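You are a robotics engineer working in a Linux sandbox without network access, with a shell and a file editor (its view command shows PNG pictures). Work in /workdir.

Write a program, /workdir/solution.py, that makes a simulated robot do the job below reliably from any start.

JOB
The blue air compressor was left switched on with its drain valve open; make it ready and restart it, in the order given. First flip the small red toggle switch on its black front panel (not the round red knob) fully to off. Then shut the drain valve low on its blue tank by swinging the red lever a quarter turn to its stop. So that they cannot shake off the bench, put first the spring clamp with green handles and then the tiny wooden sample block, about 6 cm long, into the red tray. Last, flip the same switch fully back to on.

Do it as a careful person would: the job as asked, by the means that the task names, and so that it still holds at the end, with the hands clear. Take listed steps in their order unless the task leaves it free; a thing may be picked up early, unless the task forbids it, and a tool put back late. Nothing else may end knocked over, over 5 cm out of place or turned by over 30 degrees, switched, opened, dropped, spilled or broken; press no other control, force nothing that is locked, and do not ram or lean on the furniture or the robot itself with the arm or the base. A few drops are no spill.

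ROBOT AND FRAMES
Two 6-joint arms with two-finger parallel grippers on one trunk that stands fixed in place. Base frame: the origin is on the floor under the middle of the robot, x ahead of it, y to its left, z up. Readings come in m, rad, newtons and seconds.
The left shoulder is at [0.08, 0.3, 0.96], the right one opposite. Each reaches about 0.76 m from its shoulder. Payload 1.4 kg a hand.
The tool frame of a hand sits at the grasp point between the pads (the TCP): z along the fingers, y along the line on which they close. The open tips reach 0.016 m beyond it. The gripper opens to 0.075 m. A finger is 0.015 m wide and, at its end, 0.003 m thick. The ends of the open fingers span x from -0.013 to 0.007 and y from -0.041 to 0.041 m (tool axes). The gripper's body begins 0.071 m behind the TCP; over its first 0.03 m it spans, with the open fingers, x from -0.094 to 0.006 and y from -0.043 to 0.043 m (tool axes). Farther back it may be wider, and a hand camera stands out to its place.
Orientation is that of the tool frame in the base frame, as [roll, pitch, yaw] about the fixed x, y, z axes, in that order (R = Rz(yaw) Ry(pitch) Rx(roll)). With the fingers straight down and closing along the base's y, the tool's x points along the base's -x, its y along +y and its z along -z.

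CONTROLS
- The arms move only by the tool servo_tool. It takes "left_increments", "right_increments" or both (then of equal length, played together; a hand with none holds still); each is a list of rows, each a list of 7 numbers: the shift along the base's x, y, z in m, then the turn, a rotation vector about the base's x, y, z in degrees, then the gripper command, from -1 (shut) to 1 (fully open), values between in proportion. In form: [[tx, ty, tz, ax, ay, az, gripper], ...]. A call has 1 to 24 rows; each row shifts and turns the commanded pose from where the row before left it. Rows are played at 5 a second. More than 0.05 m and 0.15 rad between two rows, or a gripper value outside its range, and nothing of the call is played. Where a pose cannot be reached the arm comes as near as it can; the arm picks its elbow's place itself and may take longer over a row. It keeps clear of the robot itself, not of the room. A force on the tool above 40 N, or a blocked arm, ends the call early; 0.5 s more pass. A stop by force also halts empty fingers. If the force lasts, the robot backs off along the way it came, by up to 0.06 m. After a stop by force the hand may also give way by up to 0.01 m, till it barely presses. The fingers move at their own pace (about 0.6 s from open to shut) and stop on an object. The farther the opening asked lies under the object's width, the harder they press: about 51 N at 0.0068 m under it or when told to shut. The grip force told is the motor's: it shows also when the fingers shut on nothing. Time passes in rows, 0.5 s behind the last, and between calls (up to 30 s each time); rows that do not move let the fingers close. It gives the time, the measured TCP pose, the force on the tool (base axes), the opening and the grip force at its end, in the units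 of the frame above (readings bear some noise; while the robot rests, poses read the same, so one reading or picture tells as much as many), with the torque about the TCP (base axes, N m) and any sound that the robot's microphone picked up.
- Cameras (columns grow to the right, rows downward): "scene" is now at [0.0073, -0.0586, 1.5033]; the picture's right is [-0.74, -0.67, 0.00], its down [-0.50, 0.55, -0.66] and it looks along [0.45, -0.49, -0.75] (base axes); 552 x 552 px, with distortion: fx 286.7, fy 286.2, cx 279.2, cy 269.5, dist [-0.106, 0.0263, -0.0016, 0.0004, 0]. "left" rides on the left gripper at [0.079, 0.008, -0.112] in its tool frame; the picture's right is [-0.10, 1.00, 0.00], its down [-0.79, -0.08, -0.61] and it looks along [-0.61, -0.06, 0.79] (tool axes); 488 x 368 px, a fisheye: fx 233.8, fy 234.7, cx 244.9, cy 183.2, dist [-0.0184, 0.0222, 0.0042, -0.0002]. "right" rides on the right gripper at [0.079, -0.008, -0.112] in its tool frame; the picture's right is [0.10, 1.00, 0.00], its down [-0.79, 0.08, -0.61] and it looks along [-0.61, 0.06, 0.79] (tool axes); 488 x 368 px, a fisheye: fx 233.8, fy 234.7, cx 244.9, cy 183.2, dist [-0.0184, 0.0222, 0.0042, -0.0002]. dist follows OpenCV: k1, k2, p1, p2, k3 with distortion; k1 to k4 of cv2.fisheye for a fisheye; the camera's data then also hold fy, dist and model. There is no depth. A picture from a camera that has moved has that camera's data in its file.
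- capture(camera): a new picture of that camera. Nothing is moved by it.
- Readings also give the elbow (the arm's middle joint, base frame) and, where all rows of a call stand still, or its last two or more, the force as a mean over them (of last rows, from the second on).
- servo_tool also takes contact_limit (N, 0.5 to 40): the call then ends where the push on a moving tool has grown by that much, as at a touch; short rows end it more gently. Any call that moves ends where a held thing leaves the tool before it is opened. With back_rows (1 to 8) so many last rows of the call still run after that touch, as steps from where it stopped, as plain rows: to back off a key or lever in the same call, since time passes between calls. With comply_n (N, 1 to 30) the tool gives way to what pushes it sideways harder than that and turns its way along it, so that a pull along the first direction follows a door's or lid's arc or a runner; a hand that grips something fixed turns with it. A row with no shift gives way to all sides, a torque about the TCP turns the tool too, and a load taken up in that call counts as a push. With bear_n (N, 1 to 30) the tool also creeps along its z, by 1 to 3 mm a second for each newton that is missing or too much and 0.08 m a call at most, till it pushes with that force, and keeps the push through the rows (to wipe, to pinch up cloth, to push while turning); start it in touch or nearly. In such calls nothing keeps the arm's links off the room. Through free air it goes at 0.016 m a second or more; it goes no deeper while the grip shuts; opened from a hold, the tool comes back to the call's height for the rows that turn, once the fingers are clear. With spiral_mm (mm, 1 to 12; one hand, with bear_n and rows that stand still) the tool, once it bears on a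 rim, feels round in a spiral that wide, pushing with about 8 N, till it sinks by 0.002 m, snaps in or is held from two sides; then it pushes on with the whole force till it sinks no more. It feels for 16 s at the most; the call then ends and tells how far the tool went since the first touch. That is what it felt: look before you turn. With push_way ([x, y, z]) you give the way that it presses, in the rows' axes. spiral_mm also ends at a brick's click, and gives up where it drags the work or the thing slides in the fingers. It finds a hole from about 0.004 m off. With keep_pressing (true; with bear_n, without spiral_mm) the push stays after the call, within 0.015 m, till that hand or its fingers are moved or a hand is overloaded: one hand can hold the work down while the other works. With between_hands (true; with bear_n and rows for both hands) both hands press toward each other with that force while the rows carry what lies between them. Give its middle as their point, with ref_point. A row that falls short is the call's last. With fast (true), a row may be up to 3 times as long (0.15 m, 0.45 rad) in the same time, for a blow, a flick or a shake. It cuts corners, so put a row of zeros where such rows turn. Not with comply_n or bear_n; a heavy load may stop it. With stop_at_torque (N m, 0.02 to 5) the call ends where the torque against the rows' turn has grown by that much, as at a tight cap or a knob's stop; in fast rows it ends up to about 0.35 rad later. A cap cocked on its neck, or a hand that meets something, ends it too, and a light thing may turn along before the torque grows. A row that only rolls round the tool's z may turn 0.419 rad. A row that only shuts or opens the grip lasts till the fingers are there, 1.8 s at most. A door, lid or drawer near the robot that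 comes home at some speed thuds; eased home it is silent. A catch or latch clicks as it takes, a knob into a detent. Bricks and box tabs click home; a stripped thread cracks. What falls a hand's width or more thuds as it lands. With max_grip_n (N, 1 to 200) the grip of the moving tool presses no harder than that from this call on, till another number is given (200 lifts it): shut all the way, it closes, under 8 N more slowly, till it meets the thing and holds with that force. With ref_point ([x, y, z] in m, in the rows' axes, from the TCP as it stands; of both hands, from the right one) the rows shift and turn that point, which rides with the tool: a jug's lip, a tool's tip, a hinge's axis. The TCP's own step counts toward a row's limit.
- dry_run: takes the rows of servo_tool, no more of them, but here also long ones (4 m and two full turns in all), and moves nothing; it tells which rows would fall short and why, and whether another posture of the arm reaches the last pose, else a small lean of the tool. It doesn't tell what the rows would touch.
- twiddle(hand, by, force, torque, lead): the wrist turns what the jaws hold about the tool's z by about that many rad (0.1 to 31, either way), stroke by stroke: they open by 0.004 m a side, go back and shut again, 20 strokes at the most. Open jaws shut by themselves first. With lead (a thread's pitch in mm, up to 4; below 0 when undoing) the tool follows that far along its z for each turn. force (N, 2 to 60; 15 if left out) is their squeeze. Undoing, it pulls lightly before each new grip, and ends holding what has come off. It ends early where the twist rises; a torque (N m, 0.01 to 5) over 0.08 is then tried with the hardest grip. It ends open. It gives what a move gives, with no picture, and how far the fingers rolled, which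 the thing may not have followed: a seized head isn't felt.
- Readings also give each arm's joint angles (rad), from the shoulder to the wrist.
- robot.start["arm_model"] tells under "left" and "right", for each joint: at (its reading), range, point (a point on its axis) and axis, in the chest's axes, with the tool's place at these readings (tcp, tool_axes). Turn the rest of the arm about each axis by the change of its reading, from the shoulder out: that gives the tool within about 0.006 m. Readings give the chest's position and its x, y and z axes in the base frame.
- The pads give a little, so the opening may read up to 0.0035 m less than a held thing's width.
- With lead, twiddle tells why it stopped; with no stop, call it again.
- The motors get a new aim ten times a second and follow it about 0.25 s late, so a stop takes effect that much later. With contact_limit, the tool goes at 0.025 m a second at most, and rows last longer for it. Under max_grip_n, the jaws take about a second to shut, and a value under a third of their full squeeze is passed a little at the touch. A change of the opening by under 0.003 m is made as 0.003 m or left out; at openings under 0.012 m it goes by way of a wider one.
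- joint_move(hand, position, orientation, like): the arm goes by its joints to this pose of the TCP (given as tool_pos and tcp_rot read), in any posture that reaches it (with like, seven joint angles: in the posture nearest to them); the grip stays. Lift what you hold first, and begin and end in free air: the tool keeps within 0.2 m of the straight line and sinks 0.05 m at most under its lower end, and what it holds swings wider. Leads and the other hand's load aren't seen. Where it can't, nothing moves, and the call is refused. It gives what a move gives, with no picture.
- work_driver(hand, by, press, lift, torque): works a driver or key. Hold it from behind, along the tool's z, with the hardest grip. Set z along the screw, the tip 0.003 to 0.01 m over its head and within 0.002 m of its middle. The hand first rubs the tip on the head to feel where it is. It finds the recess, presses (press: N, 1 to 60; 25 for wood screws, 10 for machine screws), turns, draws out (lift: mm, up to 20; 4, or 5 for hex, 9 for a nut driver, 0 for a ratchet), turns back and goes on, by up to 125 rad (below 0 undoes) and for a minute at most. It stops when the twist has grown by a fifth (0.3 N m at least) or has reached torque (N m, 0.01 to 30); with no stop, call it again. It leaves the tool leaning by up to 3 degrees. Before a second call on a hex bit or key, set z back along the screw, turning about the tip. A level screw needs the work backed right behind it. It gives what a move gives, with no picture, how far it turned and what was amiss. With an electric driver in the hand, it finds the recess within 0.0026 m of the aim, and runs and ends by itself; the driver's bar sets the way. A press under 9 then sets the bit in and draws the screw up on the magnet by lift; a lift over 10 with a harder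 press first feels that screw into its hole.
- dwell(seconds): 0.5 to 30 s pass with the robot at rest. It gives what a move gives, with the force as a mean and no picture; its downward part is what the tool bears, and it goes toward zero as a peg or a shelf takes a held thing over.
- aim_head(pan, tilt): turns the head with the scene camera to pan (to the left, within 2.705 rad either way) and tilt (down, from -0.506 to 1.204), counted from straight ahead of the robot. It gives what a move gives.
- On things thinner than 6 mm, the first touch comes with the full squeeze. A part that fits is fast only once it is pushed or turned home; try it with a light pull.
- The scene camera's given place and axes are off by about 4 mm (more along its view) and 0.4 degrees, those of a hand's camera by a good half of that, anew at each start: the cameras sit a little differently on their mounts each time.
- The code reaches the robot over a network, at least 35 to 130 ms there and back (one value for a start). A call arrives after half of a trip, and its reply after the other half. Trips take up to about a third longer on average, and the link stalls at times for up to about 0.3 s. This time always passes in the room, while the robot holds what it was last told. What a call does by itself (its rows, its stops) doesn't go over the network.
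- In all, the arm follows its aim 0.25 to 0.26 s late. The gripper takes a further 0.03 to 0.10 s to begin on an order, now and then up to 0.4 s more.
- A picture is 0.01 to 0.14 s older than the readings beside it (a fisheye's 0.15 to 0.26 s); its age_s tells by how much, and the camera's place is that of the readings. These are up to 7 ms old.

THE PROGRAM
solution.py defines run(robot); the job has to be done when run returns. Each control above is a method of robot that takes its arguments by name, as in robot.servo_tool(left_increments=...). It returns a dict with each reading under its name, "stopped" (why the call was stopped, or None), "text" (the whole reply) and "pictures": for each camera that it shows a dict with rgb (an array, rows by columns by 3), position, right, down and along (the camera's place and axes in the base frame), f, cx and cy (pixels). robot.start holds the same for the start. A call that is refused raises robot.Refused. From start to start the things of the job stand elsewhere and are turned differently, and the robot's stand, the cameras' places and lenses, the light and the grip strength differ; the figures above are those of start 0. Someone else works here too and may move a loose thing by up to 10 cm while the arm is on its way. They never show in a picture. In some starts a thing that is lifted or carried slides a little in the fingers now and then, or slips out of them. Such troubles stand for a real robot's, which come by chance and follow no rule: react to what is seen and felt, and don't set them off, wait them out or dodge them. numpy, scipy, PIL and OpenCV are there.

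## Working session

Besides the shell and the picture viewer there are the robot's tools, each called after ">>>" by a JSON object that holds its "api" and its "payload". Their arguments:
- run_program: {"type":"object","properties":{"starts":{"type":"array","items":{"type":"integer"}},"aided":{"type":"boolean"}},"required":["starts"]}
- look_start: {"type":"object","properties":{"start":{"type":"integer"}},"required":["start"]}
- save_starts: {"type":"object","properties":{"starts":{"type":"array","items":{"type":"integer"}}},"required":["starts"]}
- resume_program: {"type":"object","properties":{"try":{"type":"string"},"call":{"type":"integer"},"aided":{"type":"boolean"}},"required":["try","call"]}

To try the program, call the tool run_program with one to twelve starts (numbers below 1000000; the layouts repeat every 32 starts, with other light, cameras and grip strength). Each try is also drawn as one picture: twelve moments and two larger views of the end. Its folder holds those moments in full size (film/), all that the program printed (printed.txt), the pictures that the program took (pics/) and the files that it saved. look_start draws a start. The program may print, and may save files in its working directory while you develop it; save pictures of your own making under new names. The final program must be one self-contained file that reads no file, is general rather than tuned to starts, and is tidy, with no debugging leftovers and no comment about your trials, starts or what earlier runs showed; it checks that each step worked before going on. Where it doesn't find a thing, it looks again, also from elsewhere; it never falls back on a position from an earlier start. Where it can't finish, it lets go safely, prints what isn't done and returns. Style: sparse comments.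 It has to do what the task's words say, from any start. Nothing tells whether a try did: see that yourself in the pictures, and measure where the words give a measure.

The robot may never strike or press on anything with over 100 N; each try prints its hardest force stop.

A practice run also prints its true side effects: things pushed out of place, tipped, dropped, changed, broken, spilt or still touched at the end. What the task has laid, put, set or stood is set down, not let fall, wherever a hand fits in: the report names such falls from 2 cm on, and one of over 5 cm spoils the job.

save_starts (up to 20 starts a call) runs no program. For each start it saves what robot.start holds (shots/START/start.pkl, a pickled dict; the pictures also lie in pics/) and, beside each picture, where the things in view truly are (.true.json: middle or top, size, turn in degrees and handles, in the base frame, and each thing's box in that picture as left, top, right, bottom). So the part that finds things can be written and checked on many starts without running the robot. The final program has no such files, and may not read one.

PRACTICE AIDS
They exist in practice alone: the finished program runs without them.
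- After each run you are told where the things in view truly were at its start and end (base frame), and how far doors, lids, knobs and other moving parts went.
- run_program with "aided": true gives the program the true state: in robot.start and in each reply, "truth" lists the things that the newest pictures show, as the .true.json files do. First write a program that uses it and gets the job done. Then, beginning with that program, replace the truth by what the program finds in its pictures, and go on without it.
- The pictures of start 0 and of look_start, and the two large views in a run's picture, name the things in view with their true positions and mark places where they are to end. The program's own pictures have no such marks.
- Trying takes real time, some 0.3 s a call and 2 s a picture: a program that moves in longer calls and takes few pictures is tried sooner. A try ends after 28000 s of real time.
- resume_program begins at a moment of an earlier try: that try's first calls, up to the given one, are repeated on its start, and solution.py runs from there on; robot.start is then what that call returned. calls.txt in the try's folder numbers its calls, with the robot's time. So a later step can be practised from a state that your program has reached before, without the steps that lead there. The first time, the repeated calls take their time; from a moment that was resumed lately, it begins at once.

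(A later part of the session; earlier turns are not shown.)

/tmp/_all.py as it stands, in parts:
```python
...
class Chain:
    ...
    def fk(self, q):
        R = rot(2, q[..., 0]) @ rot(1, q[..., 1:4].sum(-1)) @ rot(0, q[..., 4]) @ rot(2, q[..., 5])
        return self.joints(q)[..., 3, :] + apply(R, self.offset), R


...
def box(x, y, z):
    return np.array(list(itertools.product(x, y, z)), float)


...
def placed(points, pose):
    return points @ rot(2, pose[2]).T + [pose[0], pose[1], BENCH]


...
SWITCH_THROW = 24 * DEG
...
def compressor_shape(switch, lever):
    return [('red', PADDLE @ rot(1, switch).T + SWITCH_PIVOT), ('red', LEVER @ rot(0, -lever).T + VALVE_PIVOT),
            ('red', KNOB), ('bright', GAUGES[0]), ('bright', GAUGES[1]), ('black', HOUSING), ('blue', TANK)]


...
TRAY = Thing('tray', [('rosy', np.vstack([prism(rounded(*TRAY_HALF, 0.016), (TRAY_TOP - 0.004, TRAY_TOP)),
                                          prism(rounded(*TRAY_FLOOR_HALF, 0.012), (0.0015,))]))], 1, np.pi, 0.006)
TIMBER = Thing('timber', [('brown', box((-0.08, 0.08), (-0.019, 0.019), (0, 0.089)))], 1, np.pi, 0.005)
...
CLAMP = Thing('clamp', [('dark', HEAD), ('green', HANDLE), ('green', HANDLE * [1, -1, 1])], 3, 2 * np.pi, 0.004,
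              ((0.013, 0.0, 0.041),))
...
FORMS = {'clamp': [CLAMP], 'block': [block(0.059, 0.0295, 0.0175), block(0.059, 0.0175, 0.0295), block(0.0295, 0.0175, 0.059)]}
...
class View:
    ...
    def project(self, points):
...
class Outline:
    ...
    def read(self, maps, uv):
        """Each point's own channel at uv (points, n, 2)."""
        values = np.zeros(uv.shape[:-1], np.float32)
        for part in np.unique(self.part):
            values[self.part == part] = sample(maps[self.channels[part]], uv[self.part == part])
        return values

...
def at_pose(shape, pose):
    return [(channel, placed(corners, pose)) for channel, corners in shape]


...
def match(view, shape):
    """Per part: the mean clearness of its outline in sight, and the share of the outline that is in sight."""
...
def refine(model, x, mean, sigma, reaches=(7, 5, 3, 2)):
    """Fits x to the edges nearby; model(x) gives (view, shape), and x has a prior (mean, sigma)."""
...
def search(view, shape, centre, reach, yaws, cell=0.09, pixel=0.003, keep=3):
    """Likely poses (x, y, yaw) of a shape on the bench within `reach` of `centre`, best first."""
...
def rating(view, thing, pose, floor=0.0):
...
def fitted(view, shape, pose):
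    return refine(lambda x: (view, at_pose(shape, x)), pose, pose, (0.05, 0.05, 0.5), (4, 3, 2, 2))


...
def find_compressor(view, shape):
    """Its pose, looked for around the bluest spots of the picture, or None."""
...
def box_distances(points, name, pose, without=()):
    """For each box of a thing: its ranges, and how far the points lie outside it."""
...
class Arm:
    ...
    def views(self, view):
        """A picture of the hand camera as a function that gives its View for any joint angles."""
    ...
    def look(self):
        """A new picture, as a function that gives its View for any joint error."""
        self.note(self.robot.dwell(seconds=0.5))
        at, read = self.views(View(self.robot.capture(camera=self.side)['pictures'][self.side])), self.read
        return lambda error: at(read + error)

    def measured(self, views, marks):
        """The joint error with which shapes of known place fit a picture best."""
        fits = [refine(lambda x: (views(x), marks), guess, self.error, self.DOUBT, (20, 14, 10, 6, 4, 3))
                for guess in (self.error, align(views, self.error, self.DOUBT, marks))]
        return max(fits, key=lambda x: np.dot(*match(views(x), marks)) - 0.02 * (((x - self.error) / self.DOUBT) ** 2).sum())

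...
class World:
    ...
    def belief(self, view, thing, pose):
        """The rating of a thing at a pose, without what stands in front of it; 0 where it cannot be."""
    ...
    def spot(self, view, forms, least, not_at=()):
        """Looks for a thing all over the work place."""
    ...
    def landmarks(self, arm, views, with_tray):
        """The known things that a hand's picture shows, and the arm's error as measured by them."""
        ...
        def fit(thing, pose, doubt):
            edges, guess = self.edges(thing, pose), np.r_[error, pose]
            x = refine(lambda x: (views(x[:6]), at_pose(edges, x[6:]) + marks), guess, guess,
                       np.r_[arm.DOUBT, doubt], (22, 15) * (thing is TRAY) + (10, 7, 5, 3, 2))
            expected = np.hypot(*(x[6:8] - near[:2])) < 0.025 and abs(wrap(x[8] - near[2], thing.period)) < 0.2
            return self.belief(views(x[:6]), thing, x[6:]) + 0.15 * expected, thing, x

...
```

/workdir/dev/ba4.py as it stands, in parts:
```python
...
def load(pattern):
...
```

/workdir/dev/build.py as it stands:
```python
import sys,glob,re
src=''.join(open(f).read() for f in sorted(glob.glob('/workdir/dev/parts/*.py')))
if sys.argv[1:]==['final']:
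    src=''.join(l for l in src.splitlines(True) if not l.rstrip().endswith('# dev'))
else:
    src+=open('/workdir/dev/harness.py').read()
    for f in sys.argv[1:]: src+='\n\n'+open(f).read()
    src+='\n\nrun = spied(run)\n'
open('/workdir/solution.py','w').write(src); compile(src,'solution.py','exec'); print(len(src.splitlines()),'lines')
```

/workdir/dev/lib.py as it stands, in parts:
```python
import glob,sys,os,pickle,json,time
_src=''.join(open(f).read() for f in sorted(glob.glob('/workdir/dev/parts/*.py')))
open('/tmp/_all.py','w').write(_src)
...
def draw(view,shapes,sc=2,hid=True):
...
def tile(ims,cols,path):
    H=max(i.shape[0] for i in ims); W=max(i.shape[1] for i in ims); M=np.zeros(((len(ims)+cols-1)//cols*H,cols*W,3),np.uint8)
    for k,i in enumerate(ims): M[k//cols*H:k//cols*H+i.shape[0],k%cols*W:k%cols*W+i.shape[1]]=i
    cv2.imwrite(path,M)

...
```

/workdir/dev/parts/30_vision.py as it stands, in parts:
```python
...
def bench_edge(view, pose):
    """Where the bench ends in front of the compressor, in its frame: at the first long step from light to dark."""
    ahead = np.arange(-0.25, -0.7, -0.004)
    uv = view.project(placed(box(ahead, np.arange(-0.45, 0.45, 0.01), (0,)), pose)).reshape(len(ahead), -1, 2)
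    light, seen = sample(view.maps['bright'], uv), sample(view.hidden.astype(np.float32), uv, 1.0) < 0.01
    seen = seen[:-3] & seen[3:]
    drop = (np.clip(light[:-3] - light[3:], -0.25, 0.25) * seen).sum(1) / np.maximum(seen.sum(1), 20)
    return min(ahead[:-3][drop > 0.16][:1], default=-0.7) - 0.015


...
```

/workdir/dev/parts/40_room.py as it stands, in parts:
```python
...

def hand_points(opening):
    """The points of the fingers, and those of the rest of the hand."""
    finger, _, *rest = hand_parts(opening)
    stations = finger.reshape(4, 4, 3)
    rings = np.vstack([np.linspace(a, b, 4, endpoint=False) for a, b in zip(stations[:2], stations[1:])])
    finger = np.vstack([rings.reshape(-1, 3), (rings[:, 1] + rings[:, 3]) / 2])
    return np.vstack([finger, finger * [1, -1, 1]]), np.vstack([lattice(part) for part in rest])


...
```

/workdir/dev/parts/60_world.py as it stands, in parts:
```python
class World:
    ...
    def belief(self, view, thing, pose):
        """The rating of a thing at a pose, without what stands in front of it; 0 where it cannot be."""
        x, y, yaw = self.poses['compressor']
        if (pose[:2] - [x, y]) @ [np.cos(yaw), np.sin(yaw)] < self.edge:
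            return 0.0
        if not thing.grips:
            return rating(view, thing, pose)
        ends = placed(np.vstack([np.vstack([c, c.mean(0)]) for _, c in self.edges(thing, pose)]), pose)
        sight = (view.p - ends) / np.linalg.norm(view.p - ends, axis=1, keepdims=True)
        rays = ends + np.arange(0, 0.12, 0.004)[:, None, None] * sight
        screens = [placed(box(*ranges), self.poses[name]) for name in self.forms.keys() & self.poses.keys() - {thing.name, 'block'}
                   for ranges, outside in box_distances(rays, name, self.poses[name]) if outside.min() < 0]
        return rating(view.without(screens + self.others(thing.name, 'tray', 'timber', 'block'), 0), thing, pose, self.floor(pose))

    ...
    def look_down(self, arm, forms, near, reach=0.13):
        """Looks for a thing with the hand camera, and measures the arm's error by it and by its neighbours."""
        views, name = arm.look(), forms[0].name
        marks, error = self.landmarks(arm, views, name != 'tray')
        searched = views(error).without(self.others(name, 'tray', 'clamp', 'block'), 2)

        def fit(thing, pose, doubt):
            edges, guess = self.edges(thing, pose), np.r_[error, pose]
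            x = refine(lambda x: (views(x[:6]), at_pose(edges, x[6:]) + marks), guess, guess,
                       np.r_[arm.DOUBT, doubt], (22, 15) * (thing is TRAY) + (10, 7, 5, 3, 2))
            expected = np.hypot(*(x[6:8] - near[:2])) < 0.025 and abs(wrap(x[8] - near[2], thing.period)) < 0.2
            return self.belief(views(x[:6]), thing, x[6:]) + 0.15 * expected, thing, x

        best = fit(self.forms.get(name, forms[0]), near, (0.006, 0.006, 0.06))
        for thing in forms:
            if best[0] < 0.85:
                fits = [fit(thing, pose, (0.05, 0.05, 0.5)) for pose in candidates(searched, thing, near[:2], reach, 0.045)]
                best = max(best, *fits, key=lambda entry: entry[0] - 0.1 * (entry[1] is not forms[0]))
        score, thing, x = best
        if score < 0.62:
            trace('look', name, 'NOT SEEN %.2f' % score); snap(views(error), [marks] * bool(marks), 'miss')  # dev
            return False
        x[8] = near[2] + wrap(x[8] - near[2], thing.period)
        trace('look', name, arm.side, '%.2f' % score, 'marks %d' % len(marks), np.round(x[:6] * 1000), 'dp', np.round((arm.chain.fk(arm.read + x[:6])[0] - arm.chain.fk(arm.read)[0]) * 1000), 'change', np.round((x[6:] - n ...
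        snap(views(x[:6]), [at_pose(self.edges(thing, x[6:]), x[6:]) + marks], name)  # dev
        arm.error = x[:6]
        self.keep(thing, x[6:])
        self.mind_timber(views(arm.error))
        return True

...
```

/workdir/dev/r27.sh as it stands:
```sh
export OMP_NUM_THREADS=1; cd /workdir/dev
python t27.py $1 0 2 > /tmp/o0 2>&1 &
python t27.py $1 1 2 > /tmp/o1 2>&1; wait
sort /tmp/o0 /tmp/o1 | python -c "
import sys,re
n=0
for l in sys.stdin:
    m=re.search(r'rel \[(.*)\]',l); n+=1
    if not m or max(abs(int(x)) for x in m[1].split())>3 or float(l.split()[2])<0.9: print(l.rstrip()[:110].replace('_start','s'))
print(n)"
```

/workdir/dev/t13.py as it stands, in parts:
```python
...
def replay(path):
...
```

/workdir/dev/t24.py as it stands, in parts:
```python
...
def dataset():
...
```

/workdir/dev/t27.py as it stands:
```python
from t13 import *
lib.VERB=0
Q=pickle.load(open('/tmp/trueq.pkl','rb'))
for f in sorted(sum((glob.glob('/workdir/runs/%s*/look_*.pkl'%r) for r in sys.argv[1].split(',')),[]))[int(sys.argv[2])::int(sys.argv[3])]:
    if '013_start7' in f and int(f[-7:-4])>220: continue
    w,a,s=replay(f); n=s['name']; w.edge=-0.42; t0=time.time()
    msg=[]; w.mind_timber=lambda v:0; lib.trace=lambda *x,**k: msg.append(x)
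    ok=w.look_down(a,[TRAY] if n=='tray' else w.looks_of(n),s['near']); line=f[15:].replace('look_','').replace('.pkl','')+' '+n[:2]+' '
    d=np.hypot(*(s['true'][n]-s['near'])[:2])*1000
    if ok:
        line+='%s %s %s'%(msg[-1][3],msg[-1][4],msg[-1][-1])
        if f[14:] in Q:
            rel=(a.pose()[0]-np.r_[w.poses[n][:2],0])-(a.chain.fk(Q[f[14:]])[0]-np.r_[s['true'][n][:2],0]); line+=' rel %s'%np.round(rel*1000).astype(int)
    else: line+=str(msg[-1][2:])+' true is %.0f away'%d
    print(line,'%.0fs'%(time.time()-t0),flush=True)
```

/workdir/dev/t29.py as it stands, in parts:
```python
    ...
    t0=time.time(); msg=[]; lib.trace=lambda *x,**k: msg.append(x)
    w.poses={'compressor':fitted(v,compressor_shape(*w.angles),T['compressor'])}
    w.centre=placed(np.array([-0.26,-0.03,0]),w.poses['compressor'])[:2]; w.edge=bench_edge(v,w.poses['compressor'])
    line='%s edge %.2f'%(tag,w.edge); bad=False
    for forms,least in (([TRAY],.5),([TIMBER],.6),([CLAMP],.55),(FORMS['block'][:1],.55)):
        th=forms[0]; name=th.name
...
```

View /tmp/a.png

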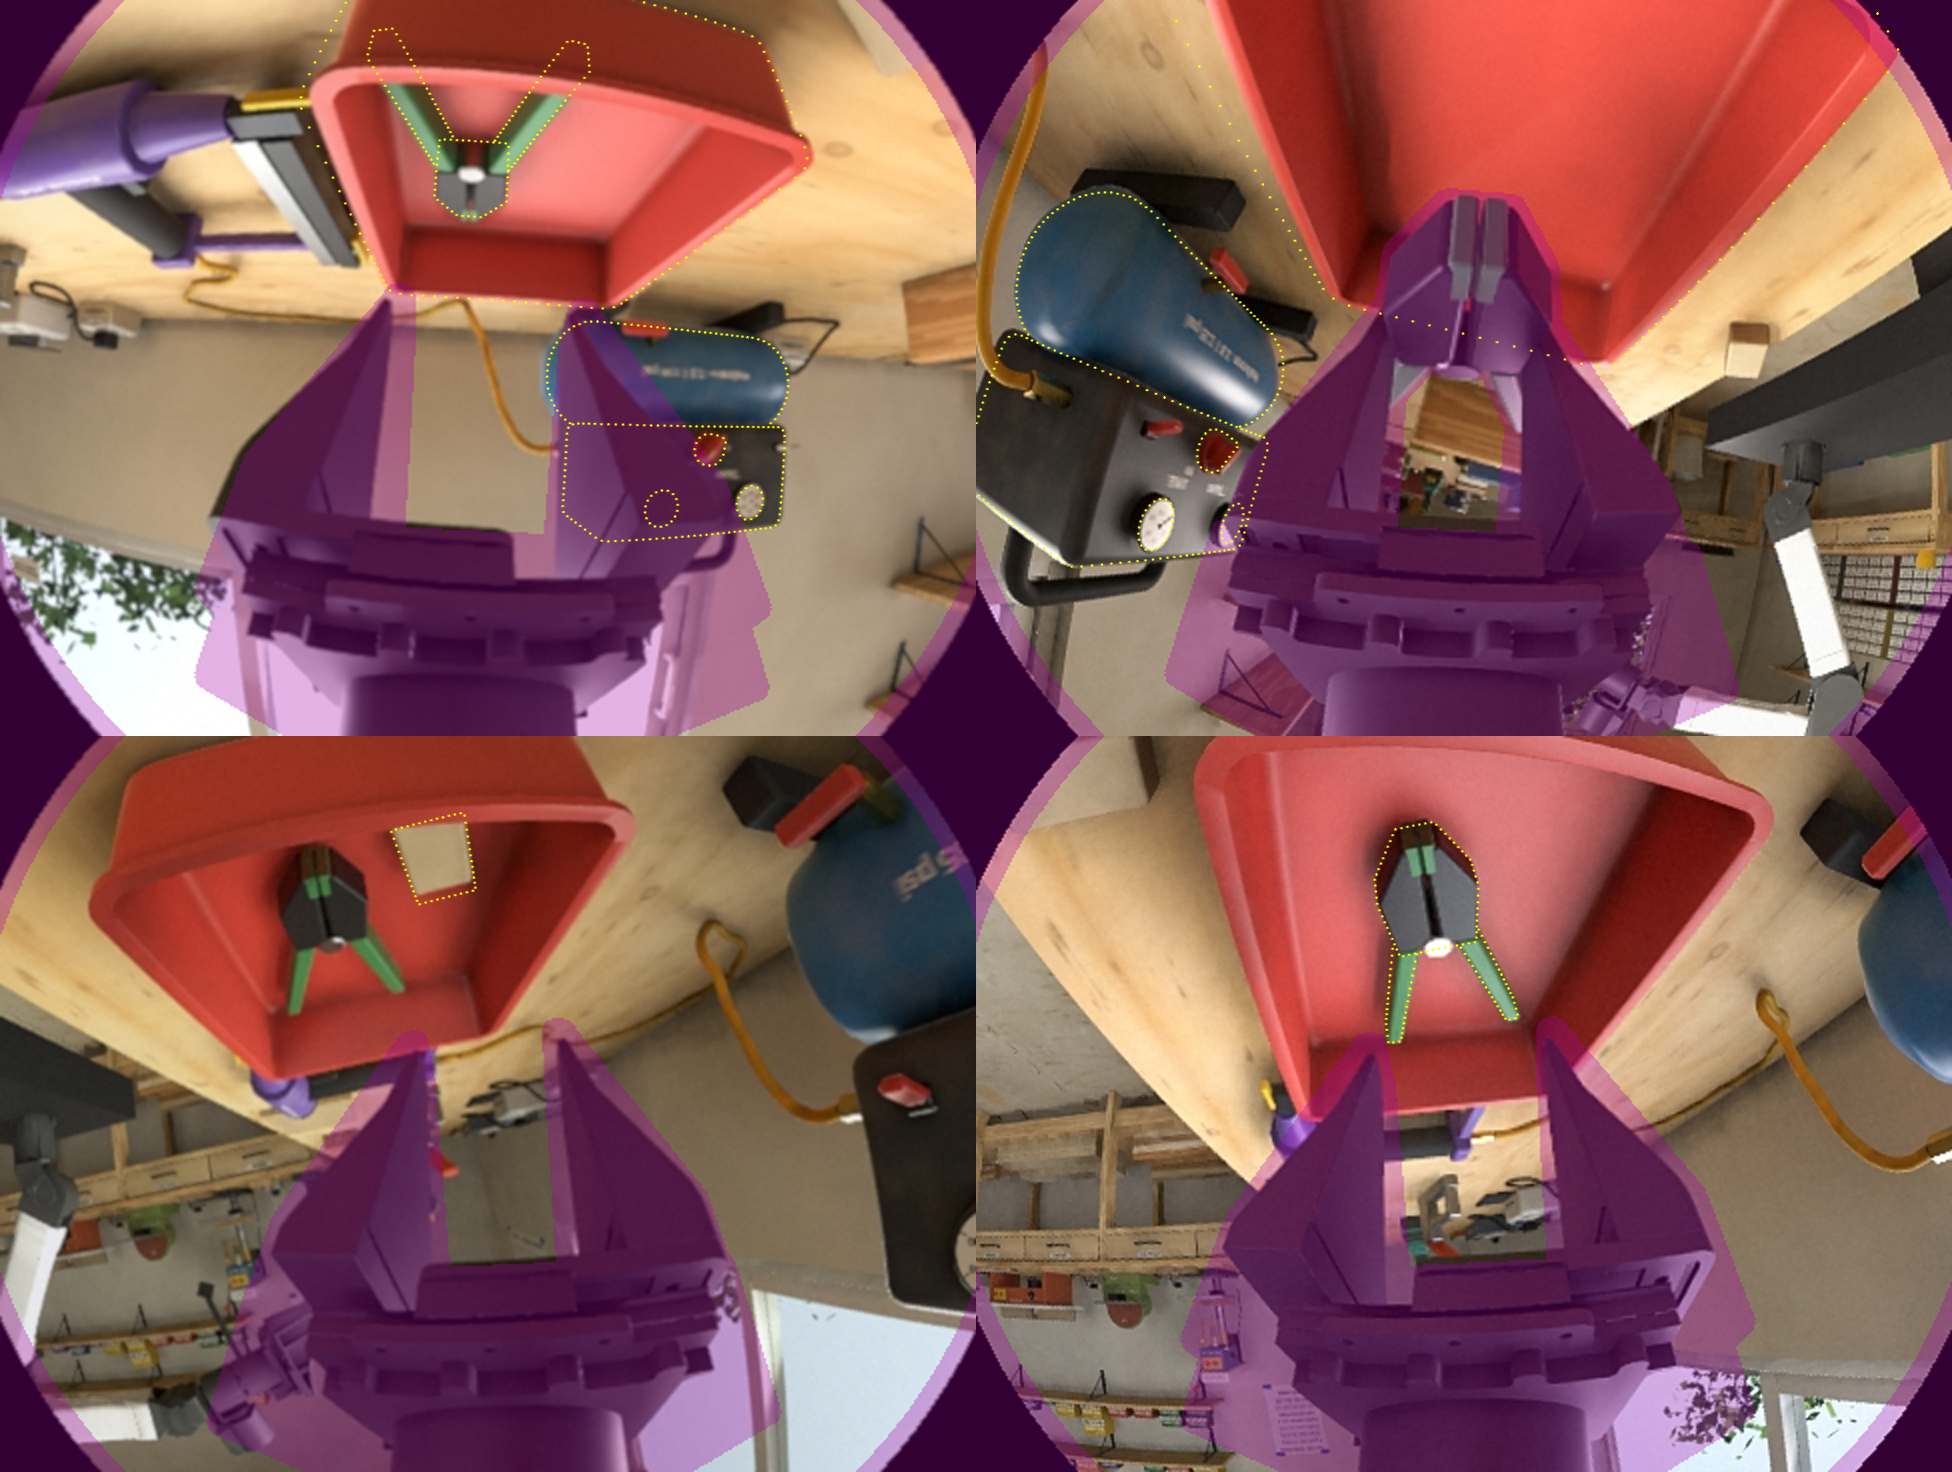

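```bash
cd /workdir/dev; cat > t34.py <<'EOF'
from t13 import *
lib.VERB=0
Q=pickle.load(open('/tmp/trueq.pkl','rb'))
for f in sorted(glob.glob('/workdir/runs/01[3-9]*/look_*.pkl')):
    s=pickle.load(open(f,'rb'))
    if s['name']!='tray' or f[14:] not in Q: continue
    w,a,s=replay(f); w.edge=-.42; views=a.look(); near=s['near']; line=f[15:-4]
    comp=at_pose(compressor_shape(-SWITCH_THROW,0),w.poses['compressor'])[2:]
    tr=at_pose(TRAY.shape,near)
    for var in range(3):
        if var==0: marks,e=w.landmarks(a,views,False)
        if var==1: marks,e=[],a.measured(views,tr)
        if var==2: marks,e=comp,a.measured(views,tr)
        g=np.r_[e,near]
        x=refine(lambda x:(views(x[:6]),at_pose(TRAY.shape,x[6:])+marks),g,np.r_[a.error,near] if var else g,np.r_[a.DOUBT,.006,.006,.06],(22,15,10,7,5,3,2) if var==0 else (10,7,5,3,2))
        rel=(a.chain.fk(a.read+x[:6])[0]-np.r_[x[6:8],0])-(a.chain.fk(Q[f[14:]])[0]-np.r_[s['true']['tray'][:2],0])
        line+=' | %.2f %-13s'%(w.belief(views(x[:6]),TRAY,x[6:]),np.round(rel*1000).astype(int))
    print(line)
EOF
python t34.py
```

```text
13_start0/look_181 | 0.82 [-8  3 -1]    | 0.82 [-8  3 -1]    | 0.88 [-6  2 -2]   
13_start0/look_219 | 1.00 [-3 -3 -2]    | 0.99 [-6 -6 -4]    | 1.00 [-3 -3 -2]   
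13_start16/look_119 | 0.86 [-1  1 -1]    | 0.81 [ 0  4 -1]    | 0.86 [-1  1 -1]   
13_start16/look_163 | 0.88 [ 0  1 -1]    | 0.83 [ 0  4 -1]    | 0.88 [ 0  1 -1]   
13_start16/look_201 | 0.76 [-1  2  0]    | 0.73 [ 2  4 -4]    | 0.75 [-1  2 -1]   
13_start16/look_233 | 0.97 [ 0  3 -1]    | 0.97 [ 0  3 -1]    | 0.61 [ 4  2 -5]   
13_start4/look_095 | 1.00 [-1  3 -1]    | 1.00 [ 1  6 -1]    | 1.00 [-1  4 -1]   
13_start7/look_154 | 0.97 [-2  0 -3]    | 0.97 [-2  0 -4]    | 0.97 [-2  0 -3]   
14_start12/look_102 | 0.96 [-2  1 -4]    | 0.96 [-2  1 -4]    | 0.96 [-3  0 -3]   
14_start12/look_131 | 0.98 [ 0  1 -1]    | 0.98 [ 0  1 -1]    | 0.99 [-1  1 -1]   
14_start12/look_140 | 0.99 [ 0  1 -1]    | 0.99 [ 0  1 -1]    | 0.99 [ 0  0 -1]   
14_start12/look_151 | 0.99 [ 0  1 -1]    | 0.99 [ 0  1 -1]    | 0.99 [ 0  1 -1]   
14_start25/look_203 | 0.38 [-5  2 -7]    | 0.97 [-4 -6 -2]    | 0.82 [-2 -3 -3]   
14_start25/look_209 | 0.93 [-2  0 -2]    | 0.92 [-5  1 -2]    | 0.94 [-1  0 -2]   
14_start25/look_215 | 0.94 [-1  0 -2]    | 0.93 [-4  0 -2]    | 0.94 [-1  0 -2]   
14_start25/look_266 | 1.00 [-2 -4 -2]    | 1.00 [-2 -4 -2]    | 1.00 [-1 -3 -2]   
14_start25/look_300 | 0.97 [ 0 -2 -1]    | 0.98 [ 0 -1 -1]    | 0.98 [ 0 -2 -1]   
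14_start30/look_257 | 0.95 [ 0  0 -2]    | 0.95 [ 0  0 -2]    | 0.95 [-1  0 -3]   
14_start30/look_289 | 0.69 [-2  2  0]    | 0.75 [-3 -3  3]    | 0.67 [-1 -1 -1]   
14_start4/look_102 | 1.00 [ 1  4 -1]    | 1.00 [ 0  4 -1]    | 1.00 [ 0  5 -1]   
14_start4/look_135 | 0.86 [ 0 -1 -1]    | 0.85 [-1  1  0]    | 0.86 [ 0 -1 -1]   
14_start5/look_150 | 0.95 [2 0 0]       | 0.95 [2 0 0]       | 0.83 [-2  3  2]   
14_start5/look_181 | 0.93 [0 0 0]       | 0.93 [0 0 0]       | 0.91 [-1  0  0]   
14_start7/look_139 | 0.91 [ 0 -1 -1]    | 0.91 [ 0  0 -1]    | 0.90 [ 1  1 -1]   
```

```bash
cd /workdir/dev; cat > ed.py <<'EOF'
def sub(p,a,b,n=1):
    p='/workdir/dev/parts/'+p+'.py'
    s=open(p).read(); assert s.count(a)==n,(p,a,s.count(a)); open(p,'w').write(s.replace(a,b))
EOF
python - <<'EOF'
from ed import sub
sub('60_world',"""        screens = [placed(box(*ranges), self.poses[name]) for name in self.forms.keys() & self.poses.keys() - {thing.name, 'block'}
                   for ranges, outside in box_distances(rays, name, self.poses[name]) if outside.min() < 0]
""","""        screens = [placed(piece, self.poses[name]) for name in self.forms.keys() & self.poses.keys() - {thing.name, 'block'}
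                   for ranges, outside in box_distances(rays, name, self.poses[name]) if outside.min() < 0
                   for piece in pieces(*ranges)]
""")
sub('40_room',"""def hand_points(opening):""","""def pieces(x, y, z, step=0.04):
    \"\"\"A box cut up so that a fisheye hardly bends the edges of a piece.\"\"\"
    xs, ys = (np.linspace(a, b, int((b - a) / step) + 2) for a, b in (x, y))
    return [box(xs[i:i + 2], ys[j:j + 2], z) for i in range(len(xs) - 1) for j in range(len(ys) - 1)]


def hand_points(opening):""")
sub('60_world',"""        def fit(thing, pose, doubt):
            edges, guess = self.edges(thing, pose), np.r_[error, pose]
""","""        def fit(thing, pose, doubt=(0.006, 0.006, 0.06), marks=marks, error=error):
            edges, guess = self.edges(thing, pose), np.r_[error, pose]
""")
sub('60_world',"""        best = fit(self.forms.get(name, forms[0]), near, (0.006, 0.006, 0.06))
""","""        best = fit(self.forms.get(name, forms[0]), near)
        if name == 'tray' and best[0] < 0.9:
            alone = fit(TRAY, near, marks=[], error=arm.measured(views, at_pose(TRAY.shape, near)))
            best = max(best, alone, key=lambda entry: entry[0])
""")
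EOF
bash r27.sh 014 | grep 'NOT\|tr '
python - <<'EOF'
import re
s=open('t29.py').read()
s=s.replace("(([TRAY],.5),([TIMBER],.6),([CLAMP],.55),(FORMS['block'][:1],.55))","(([TRAY],.6),([TIMBER],.7),([CLAMP],.62),(FORMS['block'][:1],.62))")
s=s.replace("w.poses={'compressor':fitted(v,compressor_shape(*w.angles),T['compressor'])}","""if tag.isdigit():
        c=find_compressor(v,compressor_shape(*w.angles)); print('comp',tag,'NONE' if c is None else np.round((c-T['compressor'])*[1000,1000,57]), '%.1f'%np.dot(*match(v,at_pose(compressor_shape(*w.angles),fitted(v,compressor_shape(*w.angles),T['compressor'])))))
    w.poses={'compressor':fitted(v,compressor_shape(*w.angles),T['compressor'])}""")
open('t29.py','w').write(s)
EOF
cat t24.py | head -30
```

```text
14s12/102 tr 1.11 marks 0 off 12 -7 -0 rel [-2  1 -4] 0s
14s12/162 bl ('NOT SEEN 0.41',) true is 16 away 1s
14s25/203 tr 1.12 marks 5 off 6 5 0 rel [-5 -6 -2] 0s
14s25/266 tr 1.15 marks 0 off 2 5 1 rel [-2 -4 -2] 0s
14s4/102 tr 1.15 marks 5 off -3 -6 -0 rel [ 1  4 -1] 0s
from lib import *
import lib
lib.VERB=0
def dataset():
    for i in range(72):
        class R: start=start(i)
        w=World(R); v=w.eye
        for a in w.arms: v=a.hidden_in(v)
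        yield str(i),w,v,true_poses(truth(i))
    for d in sorted(glob.glob('/workdir/runs/01[2-9]_*')+glob.glob('/workdir/runs/0[2-9]*')):
        log=pickle.load(open(d+'/log.pkl','rb')); caps=[n for n,(name,kw,r) in enumerate(log) if name=='capture' and kw['camera']=='scene']
        pics=sorted(glob.glob(d+'/pics/*_scene.png'))[1:]
        for n,f in list(zip(caps,pics))[1:2]:
            class R: start=start(int(d.split('start')[1])%32)
            w=World(R); v=View(loadpic(f[:-4]))
            for a in w.arms: a.note(log[n-1][2]); v=a.hidden_in(v)
            T=true_poses(truth(int(d.split('start')[1])%32)); T.update(true_poses(log[n][2].get('truth') or []))
            yield d[14:],w,v,T
if __name__=='__main__':
  name=sys.argv[1]; th={'timber':TIMBER,'tray':TRAY}.get(name) or FORMS[name][0]
  for P in eval(sys.argv[2]):
    for k,x in P.items(): lib.P[k]=x
    out=[]; ids=[]
    for tag,w,v,T in dataset():
        if not {name,'compressor','tray'}<=set(T): continue
        w.poses={k:T[k] for k in T if k!=name and k!='block'}; w.forms={k:x for k,x in dict(tray=TRAY,timber=TIMBER,clamp=CLAMP).items() if k in T}
        for k,x in w.forms.items():
            if k in w.poses and k!='timber': w.poses[k]=fitted(v,x.shape,T[k])
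        w.centre=placed(np.array([-0.26,-0.03,0]),w.poses['compressor'])[:2]
        if match(v,at_pose(th.shape,T[name]))[1][:1 if name=='block' else 3].min()<0.8: continue
```

```bash
cd /workdir/dev; export OMP_NUM_THREADS=1; python t29.py 0 2 > /tmp/o0 2>&1 & cd /workdir/dev; time python t29.py 1 2 > /tmp/o1 2>&1; wait; cat /tmp/o0 /tmp/o1 | grep '^\*' | cut -c1-130; cat /tmp/o0 /tmp/o1 | grep '^comp' | awk '{print $NF, $0}' | sort -n | head -8; cat /tmp/o0 /tmp/o1 | grep '^comp' | grep -c NONE;  cat /tmp/o0 /tmp/o1 | grep '^comp' | python -c "
import sys,re,numpy as np
X=np.array([re.search(r'\[(.*)\]',l)[1].split() for l in sys.stdin if '[' in l],float); print(len(X),X.mean(0),X.std(0),np.abs(X).max(0))"
```

```text
* 22 edge -0.43 | tr ok 1.00 s1.0 | ti FALSE 0.71 s0.3 | cl ok 0.89 s1.0 | bl MISS s1.0 10s
* 013_start7 edge -0.41 | tr ok 0.74 s1.0 | ti hid s0.4 | cl ok 0.67 s1.0 | bl FALSE 0.64 s1.0 9s
* 014_start4 edge -0.43 | tr ok 0.99 s1.0 | ti MISS s1.0 | cl ok 0.95 s1.0 | bl ok 0.97 s1.0 9s
* 014_start7 edge -0.41 | tr ok 0.77 s1.0 | ti hid s0.4 | cl ok 0.67 s1.0 | bl FALSE 0.49 s1.0 9s
* 013_start4 edge -0.43 | tr ok 0.99 s1.0 | ti MISS s1.0 | cl ok 0.95 s1.0 | bl ok 0.97 s1.0 9s
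5.3 comp 7 [ 4.  1. -2.] 5.3
5.7 comp 36 [10. -0.  1.] 5.7
5.7 comp 64 [ 9.  3. -1.] 5.7
5.8 comp 24 [-1. 10. -0.] 5.8
5.8 comp 31 [14. -5.  1.] 5.8
5.8 comp 42 [ 15. -13.   1.] 5.8
5.8 comp 54 [-5.  4. -1.] 5.8
5.9 comp 65 [9. 4. 1.] 5.9
0
72 [3.70833333 1.22222222 0.        ] [6.56048249 5.57579646 0.94280904] [19. 15.  2.]
real	6m12.765s
user	6m7.036s
sys	0m1.231s
```

```bash
cd /workdir/dev; cat > t35.py <<'EOF'
from t24 import *
ims=[]
for tag,w,v,T in dataset():
    if not tag.startswith('014') or 'timber' not in T: 
        if tag.startswith('014'): print(tag,'no timber in truth')
        continue
    w.poses={'compressor':T['compressor']}; w.edge=-.42
    p=fitted(v,TIMBER.shape,T['timber']); print(tag,np.round((p-T['timber'])*[1000,1000,57]),'%.2f'%rating(v,TIMBER,p),match(v,at_pose(TIMBER.shape,p)))
    im=draw(v,[at_pose(TIMBER.shape,p)],2); c=(v.project(np.r_[p[:2],.92])*2).astype(int); im=np.pad(im,((200,200),(200,200),(0,0)))
    ims.append(im[c[1]:c[1]+400,c[0]:c[0]+400])
tile(ims,3,'/tmp/a.png')
EOF
python t35.py; grep -c . /tmp/o0; cat /tmp/o0 /tmp/o1 | grep -o 'ti [a-zA-Z]* [0-9.]*' | sort | uniq -c | awk '{print $1,$3,$4}' | tr '\n' ';'
```

```text
014_start12 [11.  2.  1.] 0.00 (array([1.]), array([0.463]))
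014_start25 [ 5. 10.  0.] 0.86 (array([0.952]), array([1.]))
014_start30 [3. 1. 1.] 0.86 (array([0.954]), array([1.]))
014_start4 [-3. -4. -0.] 0.68 (array([0.896]), array([1.]))
014_start5 [-5.  4.  1.] 0.95 (array([0.984]), array([1.]))
014_start7 [-1.  4. -2.] 0.00 (array([1.]), array([0.357]))
78
1 FALSE 0.71;2 MISS ;33 hid ;1 ok 0.70;1 ok 0.73;1 ok 0.75;3 ok 0.77;1 ok 0.81;1 ok 0.84;2 ok 0.85;1 ok 0.90;1 ok 0.93;2 ok 0.95;2 ok 0.96;4 ok 0.97;8 ok 0.98;7 ok 0.99;
```

View /tmp/a.png

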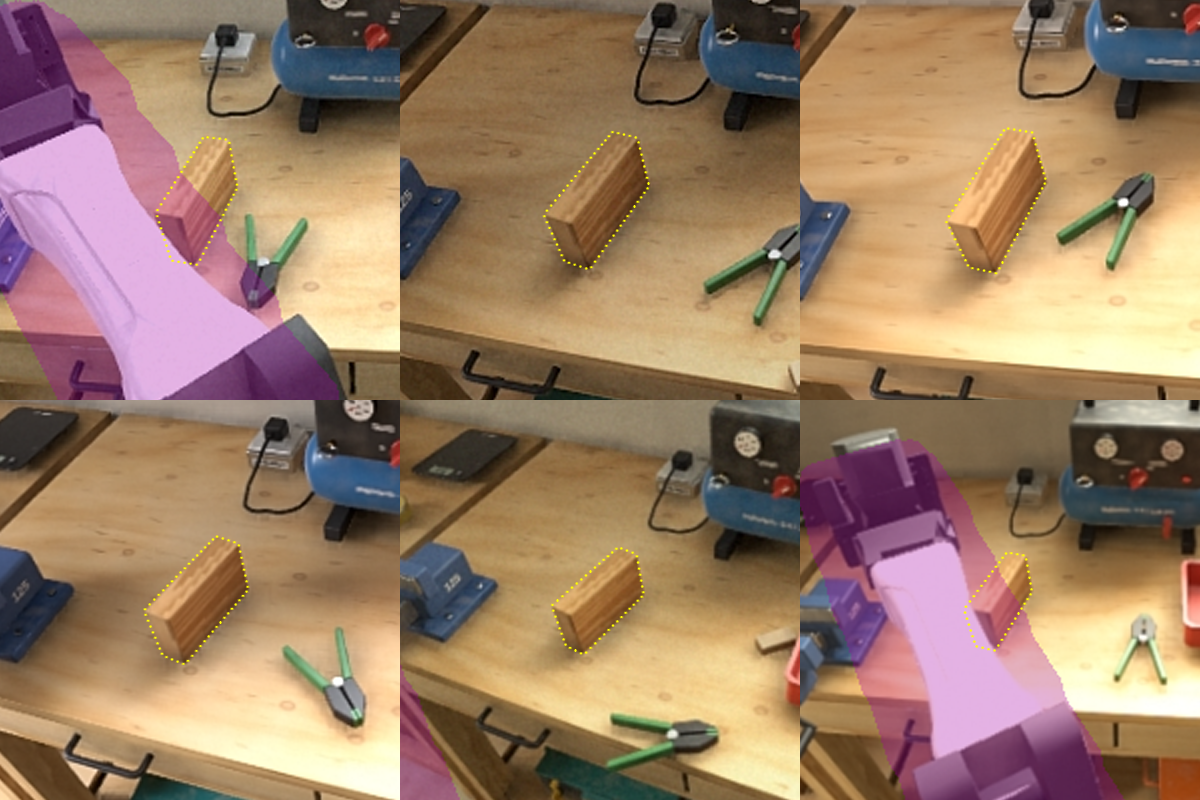

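```bash
cd /workdir/dev; python - <<'EOF'
from ed import sub
sub('50_arm',"cube = box(*[(-0.048, 0.048)] * 3)","cube = box(*[(-0.034, 0.034)] * 3)")
sub('60_world',"""        if 'timber' not in self.poses:
            self.spot(view, [TIMBER], 0.7)
""","""        if self.timber_score < 0.8:
            self.timber_score = self.spot(view, [TIMBER], self.timber_score) or self.timber_score
""")
sub('60_world',"self.handled, self.edge = set(), -1.0","self.handled, self.edge, self.timber_score = set(), -1.0, 0.66")
sub('60_world',"        return merit > 0\n","        return score if merit > 0 else 0.0\n")
sub('60_world','"""Looks for a thing all over the work place."""','"""Looks for a thing all over the work place. Its rating, or 0 if it is not found."""')
sub('30_vision',"if clear @ sight > 4:","if clear @ sight > 4.3:")
EOF
sed -i 's/ims.append(im\[c\[1\].*$/ims.append(cv2.resize(draw(v,[at_pose(TIMBER.shape,p)],2),None,fx=.5,fy=.5))/' t35.py; python t35.py
```

```text
014_start12 [ 9.  3. -0.] 1.00 (array([0.998]), array([0.704]))
014_start25 [ 5. 10.  0.] 0.86 (array([0.952]), array([1.]))
014_start30 [3. 1. 1.] 0.86 (array([0.954]), array([1.]))
014_start4 [-3. -4. -0.] 0.68 (array([0.896]), array([1.]))
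014_start5 [-5.  4.  1.] 0.95 (array([0.984]), array([1.]))
014_start7 [-1.  3. -1.] 0.91 (array([0.949]), array([0.595]))
```

View /tmp/a.png

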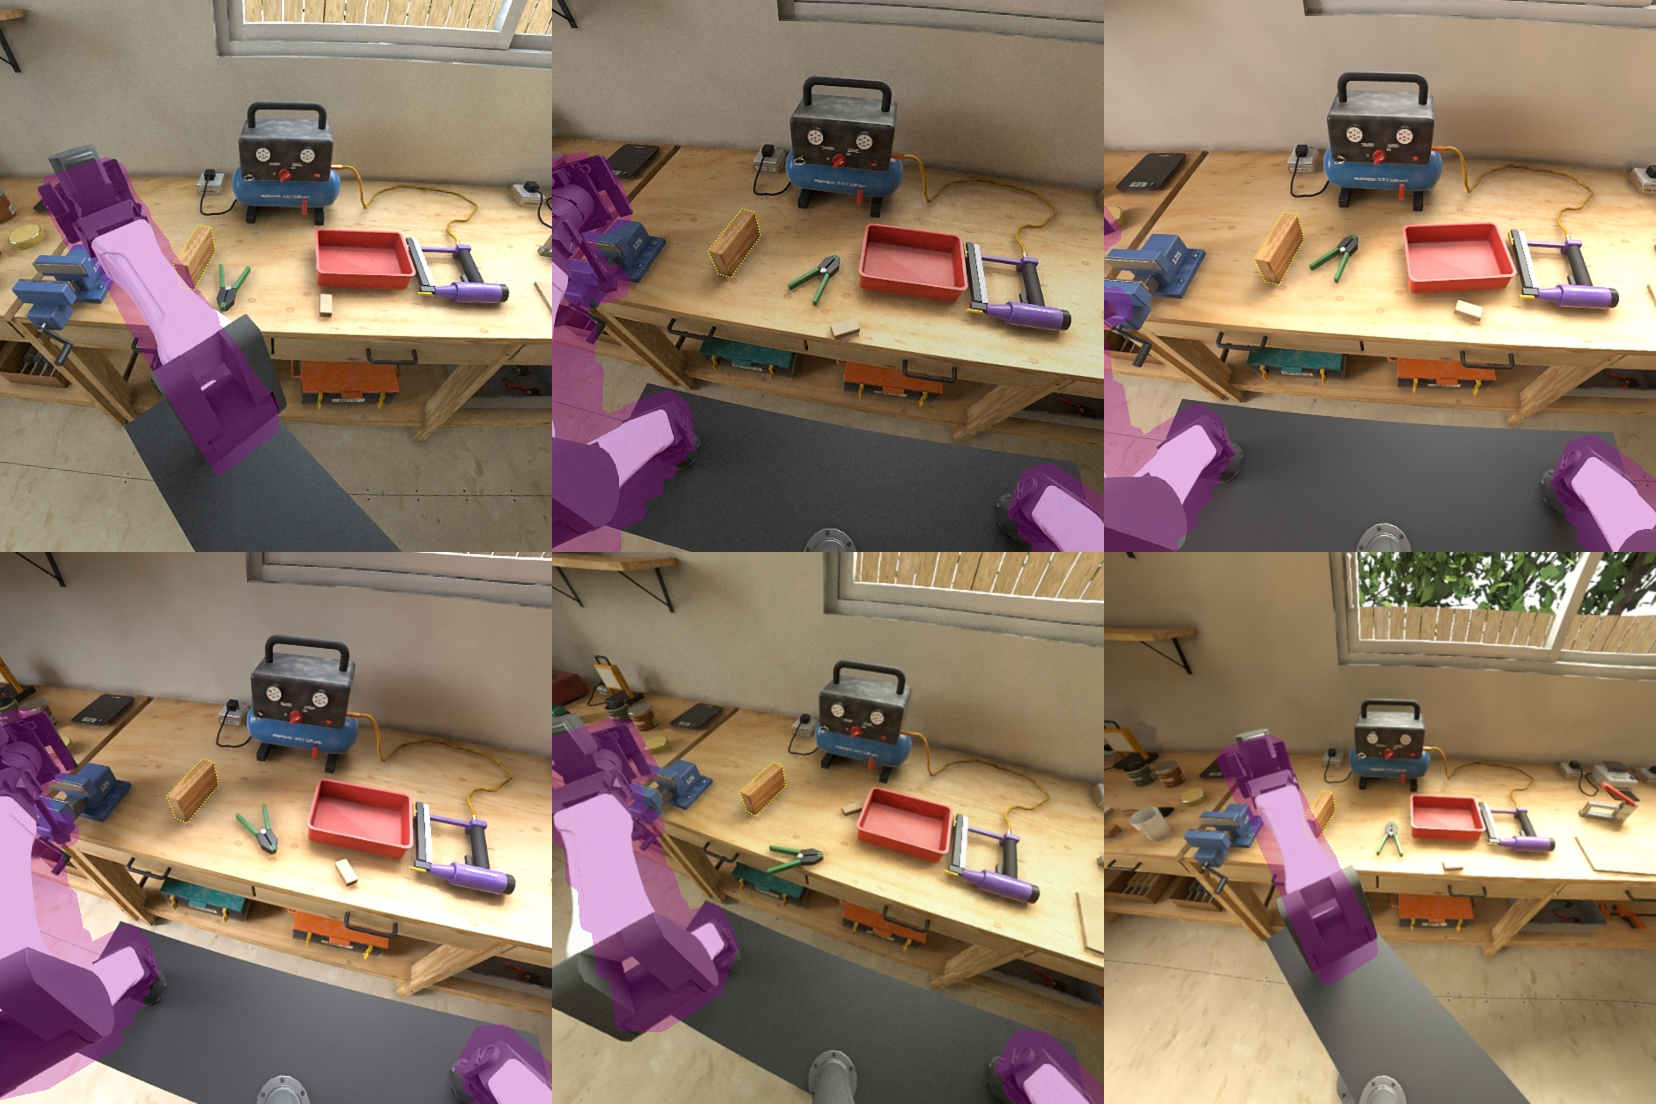

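```bash
cd /workdir; python dev/build.py
```

```text
1568 lines
```

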